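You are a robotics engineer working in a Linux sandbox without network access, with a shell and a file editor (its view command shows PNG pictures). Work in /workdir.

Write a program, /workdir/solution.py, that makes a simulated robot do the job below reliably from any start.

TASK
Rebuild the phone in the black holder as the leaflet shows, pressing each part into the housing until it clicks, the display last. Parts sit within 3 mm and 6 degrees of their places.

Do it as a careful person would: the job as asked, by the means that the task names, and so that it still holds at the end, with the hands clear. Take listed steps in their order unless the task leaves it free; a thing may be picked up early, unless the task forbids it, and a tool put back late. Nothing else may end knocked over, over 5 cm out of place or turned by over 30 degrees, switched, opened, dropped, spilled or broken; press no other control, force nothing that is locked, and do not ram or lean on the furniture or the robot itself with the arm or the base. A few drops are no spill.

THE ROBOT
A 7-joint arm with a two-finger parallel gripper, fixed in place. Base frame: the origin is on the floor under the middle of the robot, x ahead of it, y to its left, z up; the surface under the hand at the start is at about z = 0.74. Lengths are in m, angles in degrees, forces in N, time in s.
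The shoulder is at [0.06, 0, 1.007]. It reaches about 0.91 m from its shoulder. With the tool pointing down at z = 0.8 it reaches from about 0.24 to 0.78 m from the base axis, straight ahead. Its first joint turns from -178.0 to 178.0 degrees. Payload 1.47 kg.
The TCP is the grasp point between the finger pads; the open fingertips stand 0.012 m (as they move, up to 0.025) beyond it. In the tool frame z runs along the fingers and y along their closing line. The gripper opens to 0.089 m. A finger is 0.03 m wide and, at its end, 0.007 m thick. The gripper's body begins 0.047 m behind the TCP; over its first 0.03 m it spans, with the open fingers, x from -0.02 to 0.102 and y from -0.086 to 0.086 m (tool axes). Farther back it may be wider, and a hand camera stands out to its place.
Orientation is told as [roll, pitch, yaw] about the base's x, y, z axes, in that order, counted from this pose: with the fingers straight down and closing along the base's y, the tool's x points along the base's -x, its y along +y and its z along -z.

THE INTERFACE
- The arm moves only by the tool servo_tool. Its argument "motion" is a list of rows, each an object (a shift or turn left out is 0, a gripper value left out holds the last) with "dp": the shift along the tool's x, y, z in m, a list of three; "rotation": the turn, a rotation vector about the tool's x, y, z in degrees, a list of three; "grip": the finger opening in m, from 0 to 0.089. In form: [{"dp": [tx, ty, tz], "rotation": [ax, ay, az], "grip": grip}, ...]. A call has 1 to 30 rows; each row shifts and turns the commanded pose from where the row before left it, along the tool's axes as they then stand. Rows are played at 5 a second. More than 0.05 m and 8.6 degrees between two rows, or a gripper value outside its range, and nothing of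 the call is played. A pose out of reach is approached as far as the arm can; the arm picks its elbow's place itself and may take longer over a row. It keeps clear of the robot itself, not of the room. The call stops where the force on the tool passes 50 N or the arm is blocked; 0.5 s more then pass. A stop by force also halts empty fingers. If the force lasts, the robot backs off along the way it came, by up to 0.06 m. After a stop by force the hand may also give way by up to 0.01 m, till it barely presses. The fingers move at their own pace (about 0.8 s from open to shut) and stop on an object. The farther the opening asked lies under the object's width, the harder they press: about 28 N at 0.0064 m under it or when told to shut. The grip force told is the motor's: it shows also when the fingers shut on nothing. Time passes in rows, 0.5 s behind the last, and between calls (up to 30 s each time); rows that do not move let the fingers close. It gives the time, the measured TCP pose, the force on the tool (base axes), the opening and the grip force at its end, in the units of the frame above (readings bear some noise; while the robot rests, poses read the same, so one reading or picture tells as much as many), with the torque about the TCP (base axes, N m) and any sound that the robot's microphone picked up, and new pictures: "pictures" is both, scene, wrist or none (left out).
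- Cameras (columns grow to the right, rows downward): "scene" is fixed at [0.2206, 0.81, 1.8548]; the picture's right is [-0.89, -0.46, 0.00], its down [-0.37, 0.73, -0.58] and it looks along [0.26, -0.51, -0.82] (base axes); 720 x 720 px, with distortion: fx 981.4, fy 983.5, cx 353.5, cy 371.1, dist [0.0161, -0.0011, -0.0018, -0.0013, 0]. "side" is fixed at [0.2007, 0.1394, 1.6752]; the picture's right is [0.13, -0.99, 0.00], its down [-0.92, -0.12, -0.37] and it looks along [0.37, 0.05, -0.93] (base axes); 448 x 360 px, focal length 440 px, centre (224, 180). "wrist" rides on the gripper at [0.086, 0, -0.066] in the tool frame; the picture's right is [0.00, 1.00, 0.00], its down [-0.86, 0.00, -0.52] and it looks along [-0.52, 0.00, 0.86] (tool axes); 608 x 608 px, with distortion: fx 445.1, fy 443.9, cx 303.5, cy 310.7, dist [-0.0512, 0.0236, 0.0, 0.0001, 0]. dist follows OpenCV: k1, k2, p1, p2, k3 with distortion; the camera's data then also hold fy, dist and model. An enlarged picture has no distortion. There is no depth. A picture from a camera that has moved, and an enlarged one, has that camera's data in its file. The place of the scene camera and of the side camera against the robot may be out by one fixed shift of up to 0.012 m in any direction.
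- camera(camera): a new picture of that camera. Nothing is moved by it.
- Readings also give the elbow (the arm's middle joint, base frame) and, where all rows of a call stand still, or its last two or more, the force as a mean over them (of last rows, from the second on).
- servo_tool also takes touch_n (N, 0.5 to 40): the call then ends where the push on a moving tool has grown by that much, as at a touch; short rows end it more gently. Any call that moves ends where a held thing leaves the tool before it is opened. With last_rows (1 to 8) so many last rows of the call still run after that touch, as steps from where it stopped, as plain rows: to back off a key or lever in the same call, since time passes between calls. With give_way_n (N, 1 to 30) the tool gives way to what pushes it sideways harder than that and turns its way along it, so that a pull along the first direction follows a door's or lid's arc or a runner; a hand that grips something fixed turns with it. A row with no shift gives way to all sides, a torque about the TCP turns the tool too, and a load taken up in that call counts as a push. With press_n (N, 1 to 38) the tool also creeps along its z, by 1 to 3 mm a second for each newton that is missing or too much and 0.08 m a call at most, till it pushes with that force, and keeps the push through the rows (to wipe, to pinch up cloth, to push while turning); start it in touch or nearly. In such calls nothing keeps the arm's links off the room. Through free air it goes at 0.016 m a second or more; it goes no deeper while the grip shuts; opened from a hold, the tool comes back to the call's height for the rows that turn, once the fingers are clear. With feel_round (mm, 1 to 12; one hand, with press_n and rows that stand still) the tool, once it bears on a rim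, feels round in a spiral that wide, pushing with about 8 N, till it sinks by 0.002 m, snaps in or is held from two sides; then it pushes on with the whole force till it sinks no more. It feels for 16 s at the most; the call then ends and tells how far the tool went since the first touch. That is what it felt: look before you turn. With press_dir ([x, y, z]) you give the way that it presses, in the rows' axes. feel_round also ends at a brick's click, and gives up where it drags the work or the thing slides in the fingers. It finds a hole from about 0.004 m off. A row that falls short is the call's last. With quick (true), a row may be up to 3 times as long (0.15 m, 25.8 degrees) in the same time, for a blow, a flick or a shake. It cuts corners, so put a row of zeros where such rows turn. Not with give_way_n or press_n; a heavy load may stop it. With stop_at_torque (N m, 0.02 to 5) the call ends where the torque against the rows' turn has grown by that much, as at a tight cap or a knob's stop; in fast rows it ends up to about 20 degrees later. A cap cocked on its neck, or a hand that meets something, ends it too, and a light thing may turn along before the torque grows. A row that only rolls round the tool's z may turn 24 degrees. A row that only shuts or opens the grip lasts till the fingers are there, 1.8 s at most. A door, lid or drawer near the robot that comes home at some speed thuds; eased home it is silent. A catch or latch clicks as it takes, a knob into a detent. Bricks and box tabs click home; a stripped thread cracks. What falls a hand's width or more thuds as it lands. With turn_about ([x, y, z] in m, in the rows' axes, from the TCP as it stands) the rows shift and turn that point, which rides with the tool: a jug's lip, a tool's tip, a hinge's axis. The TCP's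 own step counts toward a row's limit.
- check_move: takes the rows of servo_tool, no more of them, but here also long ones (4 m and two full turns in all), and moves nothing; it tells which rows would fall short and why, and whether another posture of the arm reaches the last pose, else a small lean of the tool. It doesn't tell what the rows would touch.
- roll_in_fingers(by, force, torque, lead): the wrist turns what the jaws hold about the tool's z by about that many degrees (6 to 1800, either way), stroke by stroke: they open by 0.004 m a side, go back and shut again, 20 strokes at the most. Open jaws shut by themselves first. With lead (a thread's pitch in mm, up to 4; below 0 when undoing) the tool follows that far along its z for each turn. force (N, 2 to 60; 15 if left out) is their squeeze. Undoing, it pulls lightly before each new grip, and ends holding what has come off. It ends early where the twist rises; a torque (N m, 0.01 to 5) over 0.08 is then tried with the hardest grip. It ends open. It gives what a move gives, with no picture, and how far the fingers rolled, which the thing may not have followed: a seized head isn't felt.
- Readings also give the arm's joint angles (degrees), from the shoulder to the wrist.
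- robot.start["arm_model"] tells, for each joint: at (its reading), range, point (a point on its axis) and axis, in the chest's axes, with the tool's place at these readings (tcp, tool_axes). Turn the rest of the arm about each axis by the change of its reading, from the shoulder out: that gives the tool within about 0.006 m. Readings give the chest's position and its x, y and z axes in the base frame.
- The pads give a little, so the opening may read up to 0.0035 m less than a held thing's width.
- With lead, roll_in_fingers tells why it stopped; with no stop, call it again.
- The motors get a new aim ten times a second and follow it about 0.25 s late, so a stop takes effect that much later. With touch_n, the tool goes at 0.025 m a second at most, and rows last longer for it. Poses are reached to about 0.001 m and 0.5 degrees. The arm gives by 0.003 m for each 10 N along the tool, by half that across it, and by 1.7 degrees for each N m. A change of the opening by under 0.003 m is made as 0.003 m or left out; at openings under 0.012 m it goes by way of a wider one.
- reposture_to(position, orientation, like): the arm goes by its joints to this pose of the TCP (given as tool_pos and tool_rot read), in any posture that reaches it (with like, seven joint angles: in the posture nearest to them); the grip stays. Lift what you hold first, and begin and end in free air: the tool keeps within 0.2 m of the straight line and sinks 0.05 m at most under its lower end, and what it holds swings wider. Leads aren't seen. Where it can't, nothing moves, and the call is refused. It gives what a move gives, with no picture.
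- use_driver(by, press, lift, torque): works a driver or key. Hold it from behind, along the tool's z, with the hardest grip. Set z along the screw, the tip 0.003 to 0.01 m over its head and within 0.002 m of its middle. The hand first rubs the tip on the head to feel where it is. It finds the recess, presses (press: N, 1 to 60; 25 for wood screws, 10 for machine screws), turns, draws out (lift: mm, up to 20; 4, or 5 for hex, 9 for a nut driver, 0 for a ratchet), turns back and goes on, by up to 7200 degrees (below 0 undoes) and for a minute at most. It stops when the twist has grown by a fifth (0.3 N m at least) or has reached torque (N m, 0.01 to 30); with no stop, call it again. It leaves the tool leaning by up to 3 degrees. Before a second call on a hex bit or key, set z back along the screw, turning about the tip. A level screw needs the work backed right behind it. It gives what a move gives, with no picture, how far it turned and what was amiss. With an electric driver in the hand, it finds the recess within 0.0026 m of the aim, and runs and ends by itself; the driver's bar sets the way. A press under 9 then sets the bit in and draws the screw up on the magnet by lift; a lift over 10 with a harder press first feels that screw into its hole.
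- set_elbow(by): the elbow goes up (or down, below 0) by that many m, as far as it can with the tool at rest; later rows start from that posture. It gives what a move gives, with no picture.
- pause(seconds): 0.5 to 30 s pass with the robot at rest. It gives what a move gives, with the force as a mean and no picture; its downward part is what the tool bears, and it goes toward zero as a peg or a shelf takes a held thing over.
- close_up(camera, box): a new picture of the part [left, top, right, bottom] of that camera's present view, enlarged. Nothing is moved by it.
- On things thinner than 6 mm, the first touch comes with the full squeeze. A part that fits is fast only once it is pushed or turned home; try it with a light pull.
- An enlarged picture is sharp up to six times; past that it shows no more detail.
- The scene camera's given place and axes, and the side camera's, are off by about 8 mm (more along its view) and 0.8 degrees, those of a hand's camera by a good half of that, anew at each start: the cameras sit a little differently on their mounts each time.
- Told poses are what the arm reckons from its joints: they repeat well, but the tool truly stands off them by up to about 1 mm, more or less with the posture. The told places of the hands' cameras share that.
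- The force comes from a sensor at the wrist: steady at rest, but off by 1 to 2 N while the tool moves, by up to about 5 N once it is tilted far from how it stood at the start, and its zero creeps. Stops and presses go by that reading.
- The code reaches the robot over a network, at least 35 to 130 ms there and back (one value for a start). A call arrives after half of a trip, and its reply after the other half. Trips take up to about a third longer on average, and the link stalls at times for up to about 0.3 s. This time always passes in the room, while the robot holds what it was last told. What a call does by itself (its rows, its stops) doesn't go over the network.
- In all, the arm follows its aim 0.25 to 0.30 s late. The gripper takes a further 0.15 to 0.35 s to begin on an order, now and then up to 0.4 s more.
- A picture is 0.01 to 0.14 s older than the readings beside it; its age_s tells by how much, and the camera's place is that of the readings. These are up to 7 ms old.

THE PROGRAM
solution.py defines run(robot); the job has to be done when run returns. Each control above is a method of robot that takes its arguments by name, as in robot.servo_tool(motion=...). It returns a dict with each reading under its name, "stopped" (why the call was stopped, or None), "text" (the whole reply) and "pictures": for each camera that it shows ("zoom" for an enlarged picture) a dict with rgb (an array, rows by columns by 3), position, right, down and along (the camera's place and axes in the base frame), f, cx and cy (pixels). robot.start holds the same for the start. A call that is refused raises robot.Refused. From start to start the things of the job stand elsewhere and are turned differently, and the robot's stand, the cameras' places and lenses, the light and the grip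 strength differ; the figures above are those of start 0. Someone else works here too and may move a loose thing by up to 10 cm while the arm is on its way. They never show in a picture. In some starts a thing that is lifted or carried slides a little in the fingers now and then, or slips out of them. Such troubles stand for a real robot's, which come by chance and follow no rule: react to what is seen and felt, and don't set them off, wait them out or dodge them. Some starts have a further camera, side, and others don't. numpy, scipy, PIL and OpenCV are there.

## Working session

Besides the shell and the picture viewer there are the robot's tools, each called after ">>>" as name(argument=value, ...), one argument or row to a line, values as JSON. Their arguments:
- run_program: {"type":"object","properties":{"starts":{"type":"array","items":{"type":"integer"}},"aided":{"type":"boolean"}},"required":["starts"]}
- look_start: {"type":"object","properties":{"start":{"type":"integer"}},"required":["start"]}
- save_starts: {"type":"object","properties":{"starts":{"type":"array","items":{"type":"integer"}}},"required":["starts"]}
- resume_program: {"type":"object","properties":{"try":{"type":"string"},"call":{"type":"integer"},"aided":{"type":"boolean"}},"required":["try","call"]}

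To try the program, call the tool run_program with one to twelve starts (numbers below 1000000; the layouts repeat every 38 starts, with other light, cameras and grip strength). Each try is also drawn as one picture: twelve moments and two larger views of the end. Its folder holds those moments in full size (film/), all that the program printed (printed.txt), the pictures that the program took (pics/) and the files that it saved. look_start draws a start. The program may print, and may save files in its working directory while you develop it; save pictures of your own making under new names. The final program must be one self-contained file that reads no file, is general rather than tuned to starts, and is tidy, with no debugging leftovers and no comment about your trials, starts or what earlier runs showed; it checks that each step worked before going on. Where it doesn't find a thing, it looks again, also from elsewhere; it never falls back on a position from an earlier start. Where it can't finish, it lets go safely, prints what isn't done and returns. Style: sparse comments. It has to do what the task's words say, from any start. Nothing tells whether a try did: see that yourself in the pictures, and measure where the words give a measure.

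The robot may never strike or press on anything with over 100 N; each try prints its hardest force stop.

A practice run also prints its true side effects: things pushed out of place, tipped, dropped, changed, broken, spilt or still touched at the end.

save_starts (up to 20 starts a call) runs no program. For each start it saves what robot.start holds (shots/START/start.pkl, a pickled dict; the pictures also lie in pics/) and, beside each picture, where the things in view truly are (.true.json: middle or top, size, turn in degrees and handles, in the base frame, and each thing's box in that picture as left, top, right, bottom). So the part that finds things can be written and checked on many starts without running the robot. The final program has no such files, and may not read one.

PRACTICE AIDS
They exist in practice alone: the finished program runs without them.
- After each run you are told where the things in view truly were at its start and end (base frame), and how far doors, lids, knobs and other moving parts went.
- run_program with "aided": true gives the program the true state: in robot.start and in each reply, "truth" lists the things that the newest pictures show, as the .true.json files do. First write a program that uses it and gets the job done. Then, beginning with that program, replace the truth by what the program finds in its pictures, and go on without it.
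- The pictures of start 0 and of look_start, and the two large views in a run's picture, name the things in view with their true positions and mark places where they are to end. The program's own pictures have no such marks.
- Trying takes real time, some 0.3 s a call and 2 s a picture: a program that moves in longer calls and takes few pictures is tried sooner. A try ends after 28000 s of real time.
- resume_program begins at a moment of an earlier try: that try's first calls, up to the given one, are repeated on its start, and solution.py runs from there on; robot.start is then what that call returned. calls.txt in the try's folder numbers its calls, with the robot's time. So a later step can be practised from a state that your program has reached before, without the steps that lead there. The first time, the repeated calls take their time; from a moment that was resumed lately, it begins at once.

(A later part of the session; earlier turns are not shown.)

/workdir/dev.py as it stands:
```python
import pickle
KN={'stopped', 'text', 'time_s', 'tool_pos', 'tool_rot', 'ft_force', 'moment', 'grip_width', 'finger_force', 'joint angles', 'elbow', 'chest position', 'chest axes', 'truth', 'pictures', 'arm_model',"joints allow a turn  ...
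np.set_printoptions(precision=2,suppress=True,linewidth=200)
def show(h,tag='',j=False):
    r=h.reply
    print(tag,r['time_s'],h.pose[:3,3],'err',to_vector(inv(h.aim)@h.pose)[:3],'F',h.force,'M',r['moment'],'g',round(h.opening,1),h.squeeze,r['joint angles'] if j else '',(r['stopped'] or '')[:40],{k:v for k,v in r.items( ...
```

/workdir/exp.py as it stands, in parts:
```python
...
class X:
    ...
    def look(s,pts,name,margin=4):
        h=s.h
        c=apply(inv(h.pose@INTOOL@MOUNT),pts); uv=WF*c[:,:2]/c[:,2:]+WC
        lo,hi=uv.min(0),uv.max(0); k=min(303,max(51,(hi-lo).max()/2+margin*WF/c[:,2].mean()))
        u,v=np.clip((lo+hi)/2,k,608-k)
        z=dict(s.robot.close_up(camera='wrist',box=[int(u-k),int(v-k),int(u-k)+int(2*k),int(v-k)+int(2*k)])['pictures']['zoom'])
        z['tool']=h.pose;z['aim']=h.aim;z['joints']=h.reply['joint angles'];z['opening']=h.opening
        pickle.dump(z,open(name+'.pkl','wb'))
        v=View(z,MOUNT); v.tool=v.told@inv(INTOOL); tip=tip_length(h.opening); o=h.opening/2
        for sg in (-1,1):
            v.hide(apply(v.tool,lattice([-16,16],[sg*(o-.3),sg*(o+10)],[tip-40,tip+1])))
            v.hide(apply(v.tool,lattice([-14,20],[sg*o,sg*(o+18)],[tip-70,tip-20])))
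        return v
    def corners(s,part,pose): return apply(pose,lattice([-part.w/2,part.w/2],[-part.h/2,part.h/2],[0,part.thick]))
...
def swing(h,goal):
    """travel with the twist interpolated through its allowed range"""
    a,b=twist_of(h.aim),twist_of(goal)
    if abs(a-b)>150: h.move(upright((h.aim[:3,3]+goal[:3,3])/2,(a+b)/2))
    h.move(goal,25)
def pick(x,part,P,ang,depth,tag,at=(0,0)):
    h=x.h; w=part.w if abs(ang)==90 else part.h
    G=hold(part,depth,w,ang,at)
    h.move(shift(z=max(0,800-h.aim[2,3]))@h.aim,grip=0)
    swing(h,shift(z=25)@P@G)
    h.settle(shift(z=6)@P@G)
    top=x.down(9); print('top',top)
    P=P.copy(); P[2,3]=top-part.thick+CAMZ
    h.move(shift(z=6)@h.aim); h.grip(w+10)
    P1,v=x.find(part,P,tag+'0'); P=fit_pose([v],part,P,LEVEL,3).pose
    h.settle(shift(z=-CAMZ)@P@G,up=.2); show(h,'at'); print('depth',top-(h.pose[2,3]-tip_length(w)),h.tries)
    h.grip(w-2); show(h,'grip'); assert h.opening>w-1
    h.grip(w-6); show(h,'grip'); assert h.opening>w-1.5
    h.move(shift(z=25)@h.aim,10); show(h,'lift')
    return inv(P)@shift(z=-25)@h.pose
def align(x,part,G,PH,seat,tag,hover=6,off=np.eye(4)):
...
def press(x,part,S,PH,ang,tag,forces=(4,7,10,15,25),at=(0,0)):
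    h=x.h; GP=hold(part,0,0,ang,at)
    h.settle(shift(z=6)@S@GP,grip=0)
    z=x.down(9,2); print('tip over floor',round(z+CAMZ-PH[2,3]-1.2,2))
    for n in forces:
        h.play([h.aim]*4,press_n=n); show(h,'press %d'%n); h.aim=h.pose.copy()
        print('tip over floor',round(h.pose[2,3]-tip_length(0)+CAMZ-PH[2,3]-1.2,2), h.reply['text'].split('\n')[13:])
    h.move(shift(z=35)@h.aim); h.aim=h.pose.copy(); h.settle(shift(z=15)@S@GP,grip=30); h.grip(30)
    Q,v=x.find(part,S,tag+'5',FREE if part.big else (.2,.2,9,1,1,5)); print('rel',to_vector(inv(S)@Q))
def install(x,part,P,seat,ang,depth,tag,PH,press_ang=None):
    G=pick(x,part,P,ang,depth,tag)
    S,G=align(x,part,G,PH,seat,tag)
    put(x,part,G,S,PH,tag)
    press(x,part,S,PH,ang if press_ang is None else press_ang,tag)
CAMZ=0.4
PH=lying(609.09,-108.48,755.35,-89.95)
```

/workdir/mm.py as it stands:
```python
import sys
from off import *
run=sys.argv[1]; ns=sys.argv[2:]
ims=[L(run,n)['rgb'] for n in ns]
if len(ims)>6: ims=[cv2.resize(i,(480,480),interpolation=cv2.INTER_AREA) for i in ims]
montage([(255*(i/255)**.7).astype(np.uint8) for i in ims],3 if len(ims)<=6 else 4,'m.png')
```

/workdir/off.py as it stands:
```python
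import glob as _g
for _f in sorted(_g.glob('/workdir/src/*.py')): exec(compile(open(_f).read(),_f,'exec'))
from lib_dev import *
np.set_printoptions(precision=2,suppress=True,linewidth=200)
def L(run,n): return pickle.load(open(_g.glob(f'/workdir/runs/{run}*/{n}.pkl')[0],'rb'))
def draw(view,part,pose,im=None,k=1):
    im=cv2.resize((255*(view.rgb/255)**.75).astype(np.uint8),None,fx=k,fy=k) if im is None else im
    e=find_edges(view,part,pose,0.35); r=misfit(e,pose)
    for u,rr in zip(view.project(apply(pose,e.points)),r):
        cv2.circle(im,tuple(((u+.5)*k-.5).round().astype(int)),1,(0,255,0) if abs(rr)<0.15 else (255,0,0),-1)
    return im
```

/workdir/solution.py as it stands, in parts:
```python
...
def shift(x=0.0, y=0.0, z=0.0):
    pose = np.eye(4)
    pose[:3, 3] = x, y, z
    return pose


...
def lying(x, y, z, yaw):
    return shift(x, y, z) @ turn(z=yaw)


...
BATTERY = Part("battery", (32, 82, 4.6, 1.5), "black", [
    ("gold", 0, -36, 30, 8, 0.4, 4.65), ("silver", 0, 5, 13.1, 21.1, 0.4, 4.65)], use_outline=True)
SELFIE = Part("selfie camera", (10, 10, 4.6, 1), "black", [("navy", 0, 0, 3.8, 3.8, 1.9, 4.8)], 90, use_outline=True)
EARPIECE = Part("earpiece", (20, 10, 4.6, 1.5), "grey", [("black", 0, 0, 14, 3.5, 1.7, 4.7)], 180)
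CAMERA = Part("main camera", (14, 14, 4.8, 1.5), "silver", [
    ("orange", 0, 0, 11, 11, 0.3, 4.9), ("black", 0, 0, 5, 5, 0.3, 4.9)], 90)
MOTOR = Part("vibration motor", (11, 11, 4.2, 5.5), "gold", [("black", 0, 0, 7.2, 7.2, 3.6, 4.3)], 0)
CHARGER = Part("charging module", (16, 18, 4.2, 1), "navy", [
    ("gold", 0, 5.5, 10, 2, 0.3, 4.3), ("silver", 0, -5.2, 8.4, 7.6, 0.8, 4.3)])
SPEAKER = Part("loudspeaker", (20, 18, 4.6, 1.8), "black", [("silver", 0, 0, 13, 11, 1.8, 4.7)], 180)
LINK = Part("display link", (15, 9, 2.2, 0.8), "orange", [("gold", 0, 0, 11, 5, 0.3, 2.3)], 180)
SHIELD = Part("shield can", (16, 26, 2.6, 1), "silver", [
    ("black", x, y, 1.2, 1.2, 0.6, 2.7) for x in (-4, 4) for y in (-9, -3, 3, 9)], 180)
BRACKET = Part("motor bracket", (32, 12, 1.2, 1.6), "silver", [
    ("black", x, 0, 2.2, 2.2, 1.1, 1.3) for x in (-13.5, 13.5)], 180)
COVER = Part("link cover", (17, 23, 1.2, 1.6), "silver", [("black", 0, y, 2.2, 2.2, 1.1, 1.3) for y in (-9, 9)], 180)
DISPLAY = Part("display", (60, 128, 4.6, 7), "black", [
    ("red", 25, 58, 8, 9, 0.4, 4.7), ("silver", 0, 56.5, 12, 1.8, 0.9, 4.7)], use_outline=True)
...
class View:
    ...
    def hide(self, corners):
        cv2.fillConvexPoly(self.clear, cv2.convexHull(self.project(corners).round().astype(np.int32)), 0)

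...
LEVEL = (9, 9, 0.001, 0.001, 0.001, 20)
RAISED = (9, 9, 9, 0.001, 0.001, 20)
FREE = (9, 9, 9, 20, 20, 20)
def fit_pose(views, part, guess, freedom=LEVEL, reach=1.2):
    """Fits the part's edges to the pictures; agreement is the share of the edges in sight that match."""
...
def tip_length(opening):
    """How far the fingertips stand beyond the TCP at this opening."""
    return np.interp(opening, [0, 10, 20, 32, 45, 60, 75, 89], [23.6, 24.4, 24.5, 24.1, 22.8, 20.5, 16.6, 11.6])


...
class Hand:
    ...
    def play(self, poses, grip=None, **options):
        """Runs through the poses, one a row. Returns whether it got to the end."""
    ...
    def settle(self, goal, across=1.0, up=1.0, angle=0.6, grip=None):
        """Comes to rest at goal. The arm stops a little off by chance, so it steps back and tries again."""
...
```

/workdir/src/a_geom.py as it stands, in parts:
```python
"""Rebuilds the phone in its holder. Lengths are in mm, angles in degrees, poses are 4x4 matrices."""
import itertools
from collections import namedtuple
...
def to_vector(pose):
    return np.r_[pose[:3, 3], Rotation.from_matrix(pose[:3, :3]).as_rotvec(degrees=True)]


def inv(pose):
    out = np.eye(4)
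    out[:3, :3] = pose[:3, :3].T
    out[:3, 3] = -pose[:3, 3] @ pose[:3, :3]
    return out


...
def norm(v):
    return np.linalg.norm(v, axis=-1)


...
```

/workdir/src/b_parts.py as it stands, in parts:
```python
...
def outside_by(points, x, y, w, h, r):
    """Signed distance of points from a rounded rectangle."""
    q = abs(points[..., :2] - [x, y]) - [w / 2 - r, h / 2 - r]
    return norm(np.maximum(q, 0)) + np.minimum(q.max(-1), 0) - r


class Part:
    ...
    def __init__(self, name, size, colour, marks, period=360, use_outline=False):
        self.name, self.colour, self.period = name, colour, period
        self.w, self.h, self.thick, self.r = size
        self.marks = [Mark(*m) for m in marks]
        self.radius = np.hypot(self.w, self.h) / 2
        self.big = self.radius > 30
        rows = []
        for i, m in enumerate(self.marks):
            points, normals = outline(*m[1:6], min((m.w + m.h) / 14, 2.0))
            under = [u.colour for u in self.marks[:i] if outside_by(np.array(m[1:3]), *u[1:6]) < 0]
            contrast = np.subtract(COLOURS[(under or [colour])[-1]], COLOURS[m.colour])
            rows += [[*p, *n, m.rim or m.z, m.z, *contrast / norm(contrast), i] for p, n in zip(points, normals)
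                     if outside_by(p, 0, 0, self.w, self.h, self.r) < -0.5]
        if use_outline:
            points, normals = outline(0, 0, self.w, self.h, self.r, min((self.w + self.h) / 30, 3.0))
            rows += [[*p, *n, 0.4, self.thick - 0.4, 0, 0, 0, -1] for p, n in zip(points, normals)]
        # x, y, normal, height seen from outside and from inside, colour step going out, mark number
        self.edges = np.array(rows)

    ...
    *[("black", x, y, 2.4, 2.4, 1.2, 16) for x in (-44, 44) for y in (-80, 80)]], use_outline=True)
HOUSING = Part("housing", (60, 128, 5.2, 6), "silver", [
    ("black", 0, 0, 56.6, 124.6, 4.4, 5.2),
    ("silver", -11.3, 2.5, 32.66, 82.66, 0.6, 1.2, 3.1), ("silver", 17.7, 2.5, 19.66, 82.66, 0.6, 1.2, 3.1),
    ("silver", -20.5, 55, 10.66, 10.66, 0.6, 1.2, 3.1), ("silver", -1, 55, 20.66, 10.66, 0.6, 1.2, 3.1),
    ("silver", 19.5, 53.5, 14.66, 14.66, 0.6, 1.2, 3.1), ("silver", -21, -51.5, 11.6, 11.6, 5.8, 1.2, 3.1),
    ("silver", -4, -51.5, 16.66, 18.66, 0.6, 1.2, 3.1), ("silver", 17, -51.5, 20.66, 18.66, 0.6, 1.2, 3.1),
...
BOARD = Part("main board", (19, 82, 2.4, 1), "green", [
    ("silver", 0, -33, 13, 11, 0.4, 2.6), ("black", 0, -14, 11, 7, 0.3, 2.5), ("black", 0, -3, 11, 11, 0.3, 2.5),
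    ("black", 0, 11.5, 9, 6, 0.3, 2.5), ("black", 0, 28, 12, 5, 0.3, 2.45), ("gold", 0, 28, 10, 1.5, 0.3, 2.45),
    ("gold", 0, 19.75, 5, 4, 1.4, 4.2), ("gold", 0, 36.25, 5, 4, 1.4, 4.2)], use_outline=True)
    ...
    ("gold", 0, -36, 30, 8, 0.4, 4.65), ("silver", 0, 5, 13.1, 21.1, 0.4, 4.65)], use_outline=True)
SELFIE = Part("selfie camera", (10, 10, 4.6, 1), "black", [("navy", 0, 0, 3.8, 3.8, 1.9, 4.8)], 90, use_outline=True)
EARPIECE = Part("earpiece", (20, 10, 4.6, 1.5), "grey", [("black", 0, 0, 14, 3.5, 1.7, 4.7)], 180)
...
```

View /workdir/m.png

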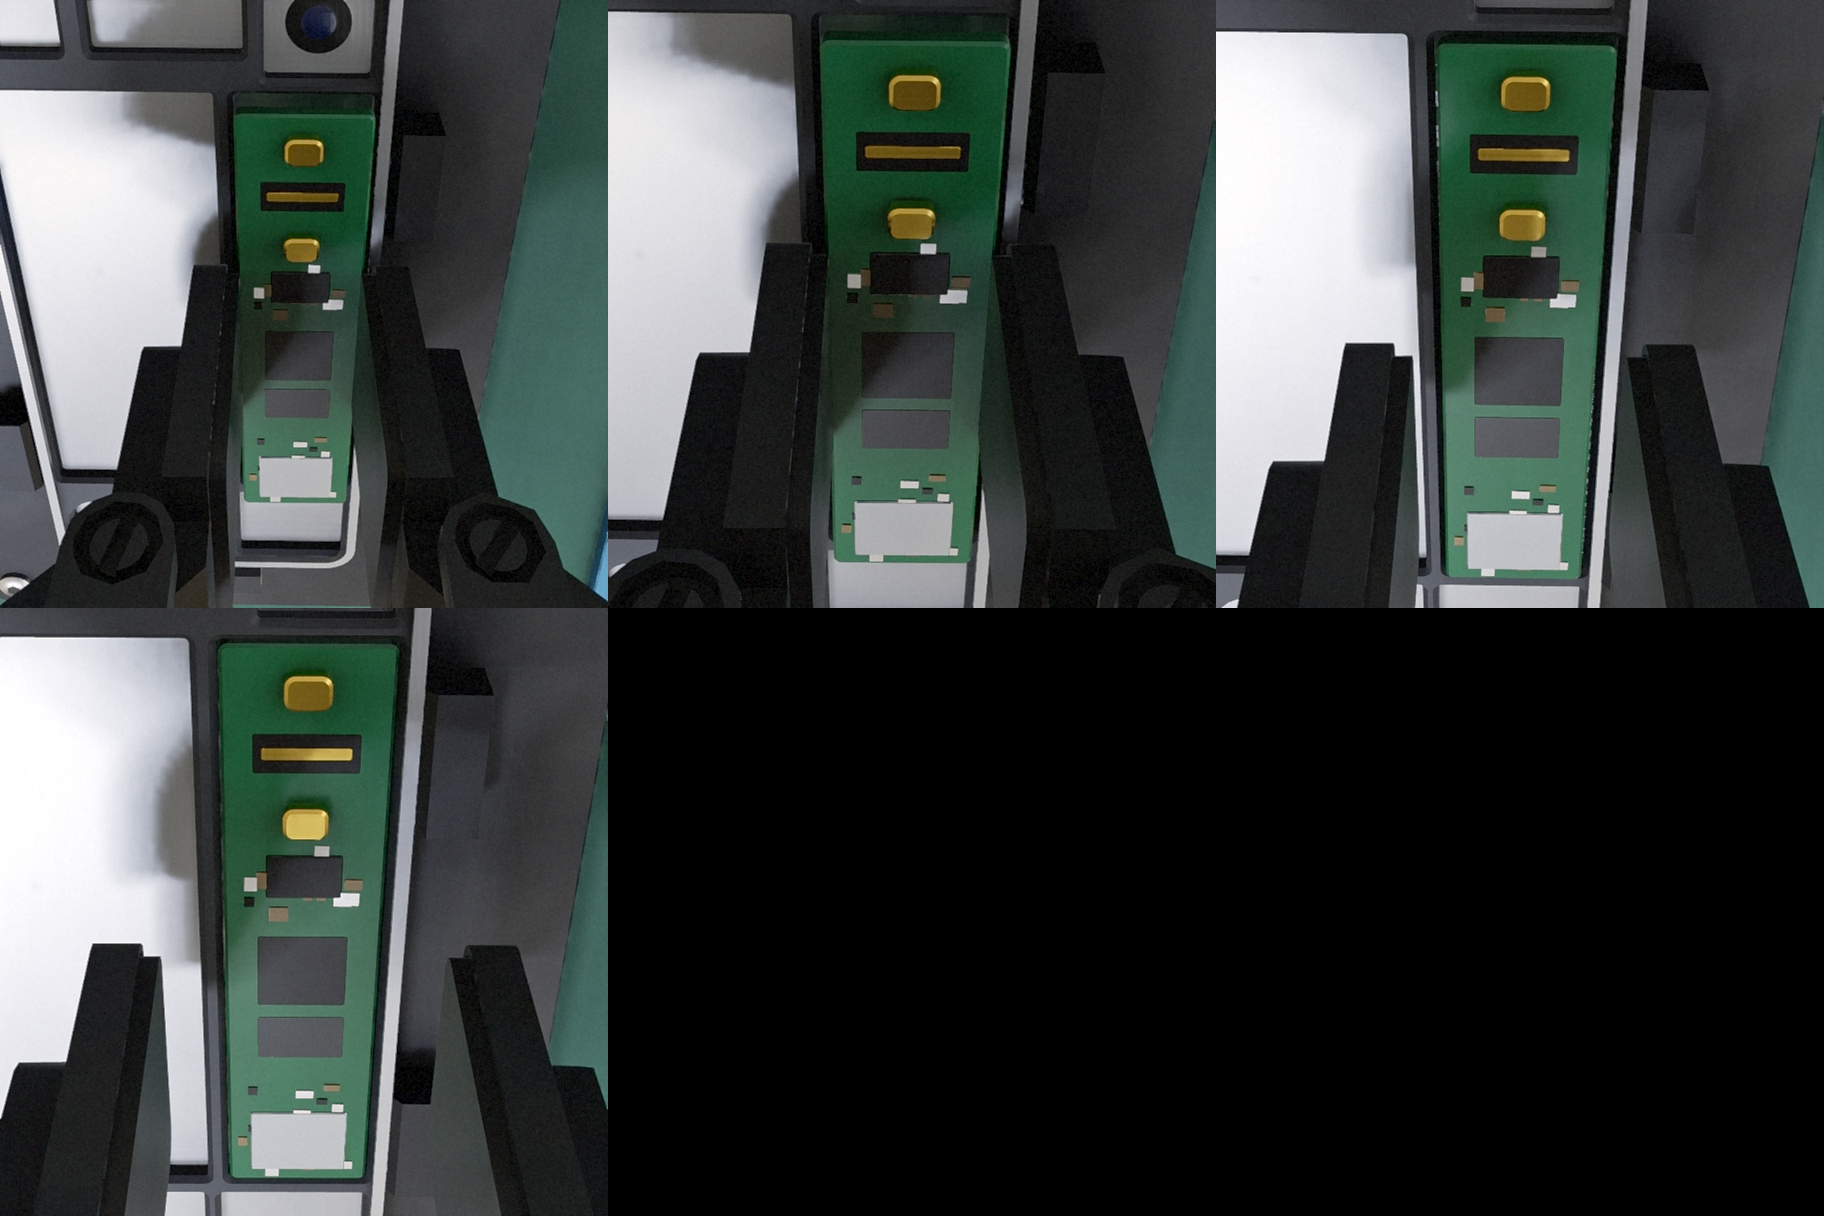

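```bash
cd /workdir && python mm.py 008 leaf leaf7 leaf8 leaf9; tail -3 runs/013_start19/calls.txt
```

```text
56 73.9 s servo_tool
57 74.0 s close_up
58 74.2 s camera
```

View /workdir/m.png

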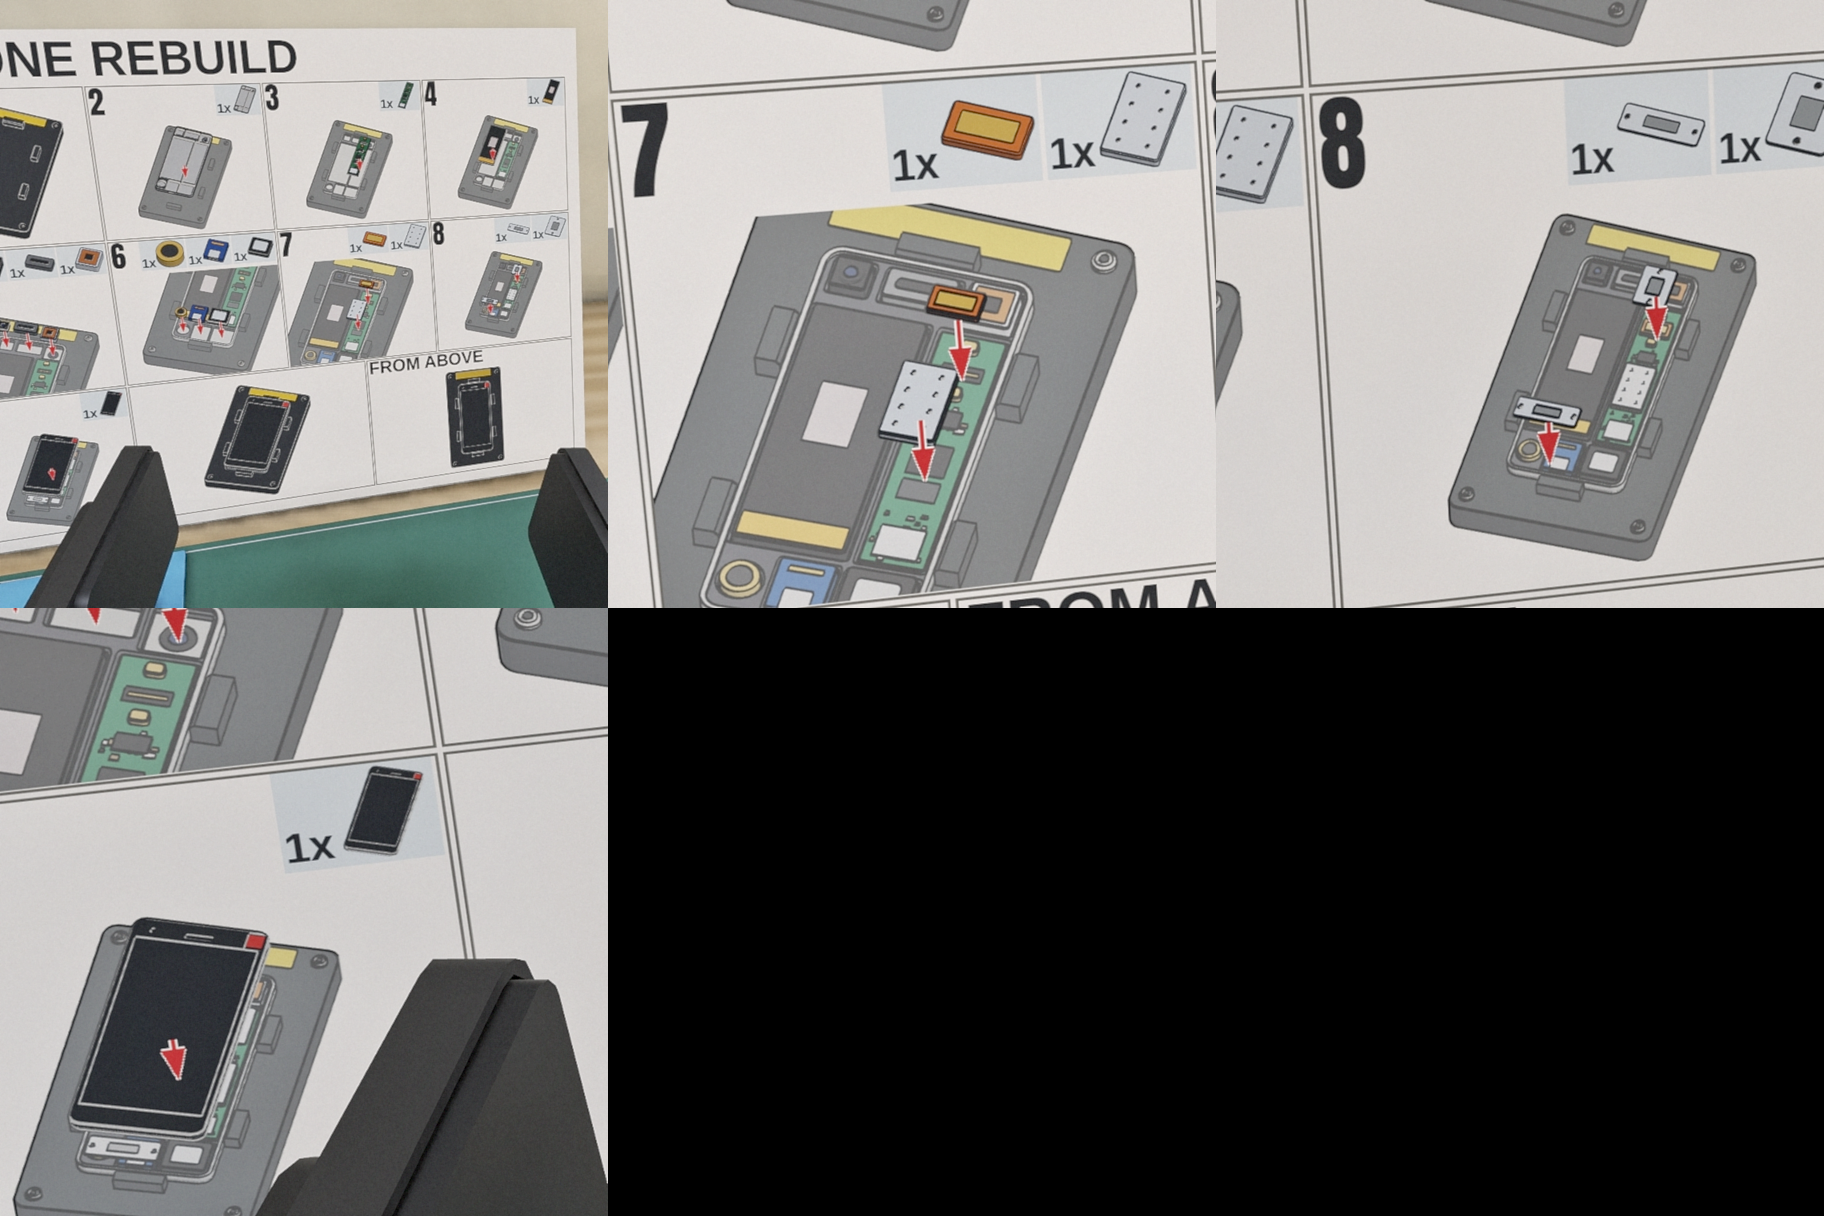

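```bash
cd /workdir && python - <<'EOF'
s=open('exp.py').read()
s=s.replace("""h.play([h.aim]*4,press_n=n); show(h,'press %d'%n); h.aim=h.pose.copy()
        print('tip over floor',round(h.pose[2,3]-tip_length(0)+CAMZ-PH[2,3]-1.2,2), h.reply['text'].split('\\n')[13:])""","""h.play([h.aim]*4,press_n=n); h.aim=h.pose.copy()
        print('  press',n,h.force,h.pose[:2,3],'tip',round(h.pose[2,3]-tip_length(0)+CAMZ-PH[2,3]-1.2,2), h.reply.get('heard',''))""")
open('exp.py','w').write(s)
EOF
cat > t7.py <<'EOF'
def run(robot):
    x=X(robot); h=x.h
    for part,P,seat,d,tag in [
      (BATTERY,lying(432,-19.8,741,-21.6),shift(-11.3,2.5,1.2),2.7,'bat'),
      (SELFIE,lying(637.2,-376.7,753,-91),shift(-20.5,55,1.2),2.7,'sel'),
      (EARPIECE,lying(564,-326.8,753,-90),shift(-1,55,1.2),2.7,'ear'),
      (CAMERA,lying(633.7,-321.9,753,-80),shift(19.5,53.5,1.2),2.7,'cam'),
      (MOTOR,lying(568.3,-381.9,753,-90),shift(-21,-51.5,1.2),2.7,'mot'),
      (CHARGER,lying(478.6,-322.9,753,-91.9),shift(-4,-51.5,1.2),2.7,'chg'),
      (SPEAKER,lying(473.6,-253.2,753,-80.9),shift(17,-51.5,1.2),2.7,'spk'),
      (LINK,lying(556.9,53.4,753,-93.8),shift(17.7,30.5,3.6),2.7,'lnk'),
      (SHIELD,lying(558.2,-1.5,753,-84.8),shift(17.7,-5.5,3.6),2.7,'shd'),
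      (BRACKET,lying(554.3,168.1,752.5,-92.9),shift(-11,-51.5,5.4),2.7,'brk'),
      (COVER,lying(555.6,108.5,752.5,-85.8),shift(17.7,30.5,5.6),2.7,'cov'),
      (DISPLAY,lying(597.6,-242,750.5,-87.9),shift(0,0,5.2),3.5,'dis')]:
        print('=====',part)
        install(x,part,P,seat,-90,d,tag,PH)
EOF
cat src/*.py dev.py exp.py t7.py > solution.py
```

```text
(no output)
```

>>> resume_program(
  try="013_start19",
  call=56,
)

```text
start 19: the program crashed; ended at 140 s after 49 calls; force stops 0; side effects: mob selfie is still touched; picture: runs/014_start19/film.png
truly, at the start (base frame, m): phone housing middle [0.684, 0.01, 0.755], turned -87.0 degrees; main board middle [0.686, 0.165, 0.754], turned -87.0 degrees; flat battery middle [0.433, -0.02, 0.742], turned -21.0 degrees; main camera middle [0.634, -0.323, 0.754], turned -80.0 degrees; earpiece middle [0.564, -0.328, 0.754], turned -90.0 degrees; selfie camera middle [0.638, -0.378, 0.754], turned -91.0 degrees; loudspeaker middle [0.474, -0.255, 0.754], turned -81.0 degrees; charging module middle [0.479, -0.324, 0.754], turned -92.0 degrees; vibration motor middle [0.568, -0.383, 0.754], turned -86.0 degrees; shield can middle [0.559, -0.003, 0.753], turned -85.0 degrees; display link middle [0.558, 0.052, 0.753], turned -94.0 degrees; link cover middle [0.557, 0.107, 0.752], turned -86.0 degrees; motor bracket middle [0.555, 0.167, 0.752], turned -93.0 degrees; display panel middle [0.598, -0.244, 0.752], turned -88.0 degrees; small parts board middle [0.558, -0.309, 0.746], turned -86.0 degrees
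truly, at the end (base frame, m): phone housing middle [0.61, -0.11, 0.757], turned -90.0 degrees; main board middle [0.613, -0.128, 0.758], turned -90.0 degrees; flat battery middle [0.613, -0.099, 0.758], turned -90.0 degrees; main camera middle [0.634, -0.323, 0.754], turned -80.0 degrees; earpiece middle [0.564, -0.328, 0.754], turned -90.0 degrees; selfie camera middle [0.666, -0.09, 0.763], turned -90.0 degrees; loudspeaker middle [0.474, -0.255, 0.754], turned -81.0 degrees; charging module middle [0.479, -0.324, 0.754], turned -92.0 degrees; vibration motor middle [0.568, -0.383, 0.754], turned -86.0 degrees; shield can middle [0.559, -0.003, 0.753], turned -85.0 degrees; display link middle [0.558, 0.052, 0.753], turned -94.0 degrees; link cover middle [0.557, 0.107, 0.752], turned -86.0 degrees; motor bracket middle [0.555, 0.167, 0.752], turned -93.0 degrees; display panel middle [0.598, -0.244, 0.752], turned -88.0 degrees; large parts board middle [0.637, 0.084, 0.746], turned -89.0 degrees; phone leaflet middle [0.879, -0.11, 0.873], turned -90.0 degrees
0.  ] F [ 0.3 -0.2  0.5] M [0.03, 0.05, -0.01] g 32.0 15.7  stopped in row 6: the force on the tool  
tip over floor 4.15
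bat3 battery [612.59 -96.88 759.09   0.35  -0.12 -89.59] 0.72 0.82
rel [-0.3   0.58  2.54  0.3   0.14  0.38]
open 103.2 [613.  -97.3 784.4] err [ 0.28 -0.3  -0.  ] F [ 0.09 -0.06  0.28] M [0.01, 0.02, -0.01] g 36.4 0.0   
bat4 battery [613.94 -97.36 759.59   0.19  -0.63 -89.97] 0.82 1.0
rel [ 0.18  1.94  3.04  0.52 -0.28  0.  ]
down 108.0 [612.2 -97.  785.8] err [ 0.4  -0.09 -0.  ] F [0.  0.1 0.1] M [-0.02, -0.02, 0.0] g 0.0 21.0  stopped in row 7: the force on the tool  
tip over floor 6.05
  press 4 [-1.11  0.32  3.58] [612.7 -97.1] tip 5.95 
  press 7 [-3.59  0.74  6.96] [612.8 -97.1] tip 5.75 
  press 10 [-5.55  1.09 10.  ] [612.8 -97.1] tip 5.65 
  press 15 [-7.78  1.54 13.86] [612.7 -96.9] tip 4.45 snap
  press 25 [-12.61   2.4   23.  ] [612.7 -97. ] tip 4.25 
bat5 battery [612.37 -97.09 756.75   0.06   0.09 -90.09] 0.84 1.0
rel [-0.09  0.36  0.2  -0.02  0.09 -0.12]
===== selfie camera
down 126.4 [ 637.5 -377.2  781.4] err [ 0.11  0.35 -0.  ] F [0.1 0.2 0.5] M [-0.02, 0.02, 0.0] g 0.0 22.2  stopped in row 6: the force on the tool  
top 757.8
sel0 selfie camera [ 638.95 -376.43  754.51    0.      0.    -90.87] 0.63 1.0
at 130.6 [ 638.4 -376.6  779.7] err [ 0.17  0.07 -0.1 ] F [-0.18 -0.08 -0.2 ] M [0.03, -0.04, -0.01] g 20.0 0.0   
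depth 2.5 1
grip 132.3 [ 638.  -376.7  779.3] err [-0.23  0.18  0.3 ] F [-0.4   0.04 -0.05] M [0.0, -0.06, 0.0] g 10.0 5.5   
grip 134.0 [ 638.  -376.7  779.3] err [-0.23  0.18  0.3 ] F [-0.47  0.12 -0.05] M [-0.02, -0.07, -0.01] g 10.0 15.6   
lift 135.3 [ 638.3 -377.1  804. ] err [0.07 0.57 0.6 ] F [-0.1 -0.1  0. ] M [0.02, -0.01, -0.01] g 10.0 15.7   
inhand [-0.5  -0.62 -0.    0.   -0.    0.11] 0.32 0.62 housing [ 0.26  0.97 -0.21] 0.5 0.05 rel [-0.34 -1.63  5.55  0.1   0.    0.25] 1
Traceback (most recent call last):
  File "solution.py", line 520, in run
    install(x,part,P,seat,-90,d,tag,PH)
    ~~~~~~~^^^^^^^^^^^^^^^^^^^^^^^^^^^^
  File "solution.py", line 499, in install
    S,G=align(x,part,G,PH,seat,tag)
        ~~~~~^^^^^^^^^^^^^^^^^^^^^^
  File "solution.py", line 478, in align
    G=inv(Q)@h.pose; assert f.agreement>.5
                            ^^^^^^^^^^^^^^
AssertionError
```

```bash
cd /workdir; grep -v -E '^(down|at|lift|open|[a-z]{3}[345]) ' runs/014_start19/printed.txt | sed 's/err \[[^]]*\]//; s/M \[[^]]*\]//; s/  */ /g' | cut -c1-170
```

```text
===== battery
top 745.5
bat0 battery [432.59 -18.81 741.06 0. 0. -21.44] 0.97 1.0
depth 2.7000000000000455 4
grip 91.3 [432.8 -18.4 766.9] F [-0.1 -0.05 0. ] g 32.0 3.6 
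grip 93.0 [432.8 -18.4 767. ] F [-0.05 -0.05 -0.06] g 32.0 15.6 
inhand [-0.9 -0.85 -0.49 0.11 0.09 -0.06] 0.91 0.82 housing [ 0.1 0.15 -0.04] 0.53 0.62 rel [-0.79 -0.7 4.76 0.11 -0.01 0.29] 1
inhand [ 0.07 0.15 -0.23 0.09 -0.1 0.05] 0.88 0.82 housing [ 0. 0.42 -0.02] 0.61 0.62 rel [-0.02 -0.12 5.43 0.2 -0.11 0.33] 1
tip over floor 4.15
rel [-0.3 0.58 2.54 0.3 0.14 0.38]
rel [ 0.18 1.94 3.04 0.52 -0.28 0. ]
tip over floor 6.05
 press 4 [-1.11 0.32 3.58] [612.7 -97.1] tip 5.95 
 press 7 [-3.59 0.74 6.96] [612.8 -97.1] tip 5.75 
 press 10 [-5.55 1.09 10. ] [612.8 -97.1] tip 5.65 
 press 15 [-7.78 1.54 13.86] [612.7 -96.9] tip 4.45 snap
 press 25 [-12.61 2.4 23. ] [612.7 -97. ] tip 4.25 
rel [-0.09 0.36 0.2 -0.02 0.09 -0.12]
===== selfie camera
top 757.8
sel0 selfie camera [ 638.95 -376.43 754.51 0. 0. -90.87] 0.63 1.0
depth 2.5 1
grip 132.3 [ 638. -376.7 779.3] F [-0.4 0.04 -0.05] g 10.0 5.5 
grip 134.0 [ 638. -376.7 779.3] F [-0.47 0.12 -0.05] g 10.0 15.6 
inhand [-0.5 -0.62 -0. 0. -0. 0.11] 0.32 0.62 housing [ 0.26 0.97 -0.21] 0.5 0.05 rel [-0.34 -1.63 5.55 0.1 0. 0.25] 1
Traceback (most recent call last):
 File "solution.py", line 520, in run
 install(x,part,P,seat,-90,d,tag,PH)
 ~~~~~~~^^^^^^^^^^^^^^^^^^^^^^^^^^^^
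 File "solution.py", line 499, in install
 S,G=align(x,part,G,PH,seat,tag)
 ~~~~~^^^^^^^^^^^^^^^^^^^^^^
 File "solution.py", line 478, in align
 G=inv(Q)@h.pose; assert f.agreement>.5
 ^^^^^^^^^^^^^^
AssertionError
```

```bash
cd /workdir && python mm.py 014 bat1 bat4 bat5 sel0 sel1; tail -12 runs/014_start19/calls.txt | tr '\n' ';'
```

```text
94 124.6 s servo_tool;95 126.4 s servo_tool;96 127.3 s servo_tool;97 129.2 s servo_tool;98 129.3 s close_up;99 130.6 s servo_tool;100 132.3 s servo_tool;101 134.0 s servo_tool;102 135.3 s servo_tool;103 138.3 s servo_tool;104 139.6 s servo_tool;105 139.7 s close_up;
```

View /workdir/m.png

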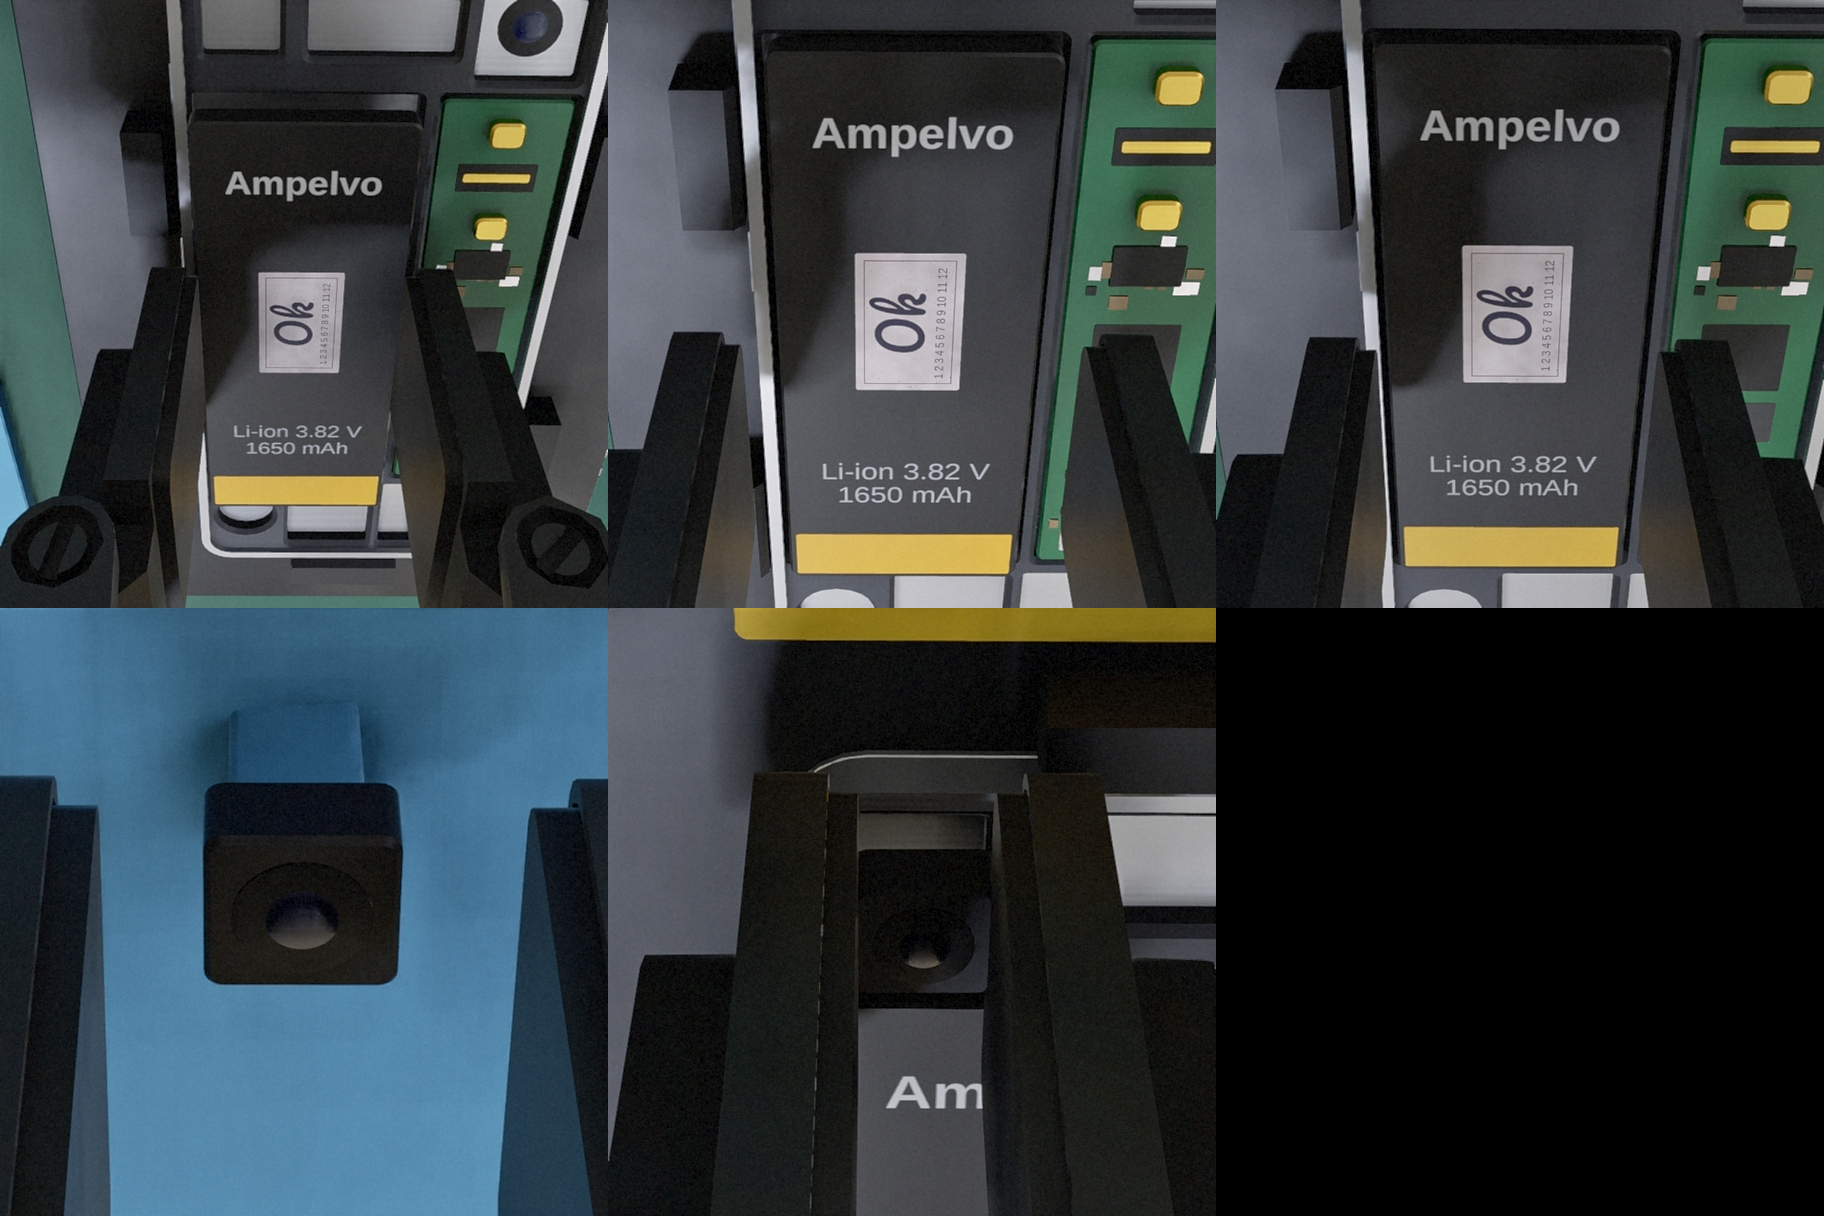

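```bash
cd /workdir && grep -n close_up runs/014_start19/calls.txt | tail -4 | tr '\n' ';'; python - <<'EOF'
s=open('src/b_parts.py').read()
s=s.replace('''            rows += [[*p, *n, m.rim or m.z, m.z, *contrast / norm(contrast), i] for p, n in zip(points, normals)
                     if outside_by(p, 0, 0, self.w, self.h, self.r) < -0.5]''','''            rows += [[*p, *n, m.rim or m.z, m.z, *contrast / norm(contrast), i] for p, n in zip(points, normals)]''')
s=s.replace('''(60, 128, 5.2, 6), "silver", [
    ("black", 0, 0,''','''(60, 128, 5.2, 6), "black", [
    ("silver", 0, 0, 60, 128, 6.1, 5.2), ("black", 0, 0,''')
s=s.replace('''"black", [("navy", 0, 0, 3.8, 3.8, 1.9, 4.8)], 90''','''"black", [], 90''')
s=s.rstrip()+'''

# The leaflet's order, with each part's place in the housing.
SEATS = {
    BOARD: (17.7, 2.5, 1.2), BATTERY: (-11.3, 2.5, 1.2),
    SELFIE: (-20.5, 55, 1.2), EARPIECE: (-1, 55, 1.2), CAMERA: (19.5, 53.5, 1.2),
    MOTOR: (-21, -51.5, 1.2), CHARGER: (-4, -51.5, 1.2), SPEAKER: (17, -51.5, 1.2),
    LINK: (17.7, 30.5, 3.6), SHIELD: (17.7, -5.5, 3.6),
    BRACKET: (-11, -51.5, 5.4), COVER: (17.7, 30.5, 5.6),
    DISPLAY: (0, 0, 5.2),
}


def assembly(parts):
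    """The look of the housing with these parts in it."""
    whole = copy.copy(HOUSING)
    for part in parts:
        x, y, z = SEATS[part]
        bare = outside_by(whole.edges, x, y, part.w, part.h, part.r) > 1.2
        marks = part.edges[part.edges[:, 9] >= 0] + [x, y, 0, 0, z, z, 0, 0, 0, 0]
        whole.edges = np.r_[whole.edges[bare], marks]
    return whole


'''
open('src/b_parts.py','w').write(s)
s=open('src/a_geom.py').read().replace('import itertools','import copy\nimport itertools'); open('src/a_geom.py','w').write(s)
s=open('exp.py').read()
i=s.index("    return inv(P)@shift(z=-25)@h.pose"); j=s.index('def put')
s=s[:i]+'''    Q=shift(z=25)@P; v=x.look(x.corners(part,Q),tag+'h'); f=fit_pose([v],part,Q,FREE if part.big else LEVEL,2)
    print('lifted',to_vector(inv(Q)@f.pose),round(f.agreement,2),round(f.visible,2),'in tool',(inv(v.tool)@f.pose)[:3,3])
    return inv(f.pose)@h.pose
def align(x,part,G,PH,seat,tag,hover=6,off=np.eye(4)):
    h=x.h; S=PH@seat
    swing(h,shift(z=22)@S@G)
    phone=assembly(list(SEATS)[:list(SEATS).index(part)])
    for k in range(6):
        h.settle(shift(z=hover)@S@off@G,across=.4 if k else 1)
        Q=h.pose@inv(G)
        if k==0 and part is not DISPLAY:
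            v=x.look(x.corners(HOUSING,PH),tag+'w'); v.hide(x.corners(part,Q)); g=fit_pose([v],phone,PH,RAISED,1.5); S=g.pose@seat
            print('housing',to_vector(inv(PH)@g.pose),round(g.agreement,2),round(g.visible,2))
        v=x.look(x.corners(part,Q),tag+'1')
        f=fit_pose([v],part,Q,FREE if part.big else LEVEL,1)
        if f.agreement>.6: Q=f.pose
        r=to_vector(inv(S@off)@Q)
        print('inhand',to_vector(G@inv(h.pose)@f.pose),round(f.agreement,2),round(f.visible,2),'rel',r,h.tries)
        G=inv(Q)@h.pose
        if norm(r[:2])<.4: break
    return S,G
'''+s[j:]
s=s.replace("[sg*(o-.3),sg*(o+10)]","[sg*(o-.1),sg*(o+10)]")
open('exp.py','w').write(s)
s=open('t7.py').read()
s=s.replace("      (BATTERY,lying(432,-19.8,741,-21.6),shift(-11.3,2.5,1.2),2.7,'bat'),\n","")
open('t7.py','w').write(s)
EOF
cat src/*.py dev.py exp.py t7.py > solution.py
```

```text
80:80 104.6 s close_up;91:91 118.8 s close_up;98:98 129.3 s close_up;105:105 139.7 s close_up;
```

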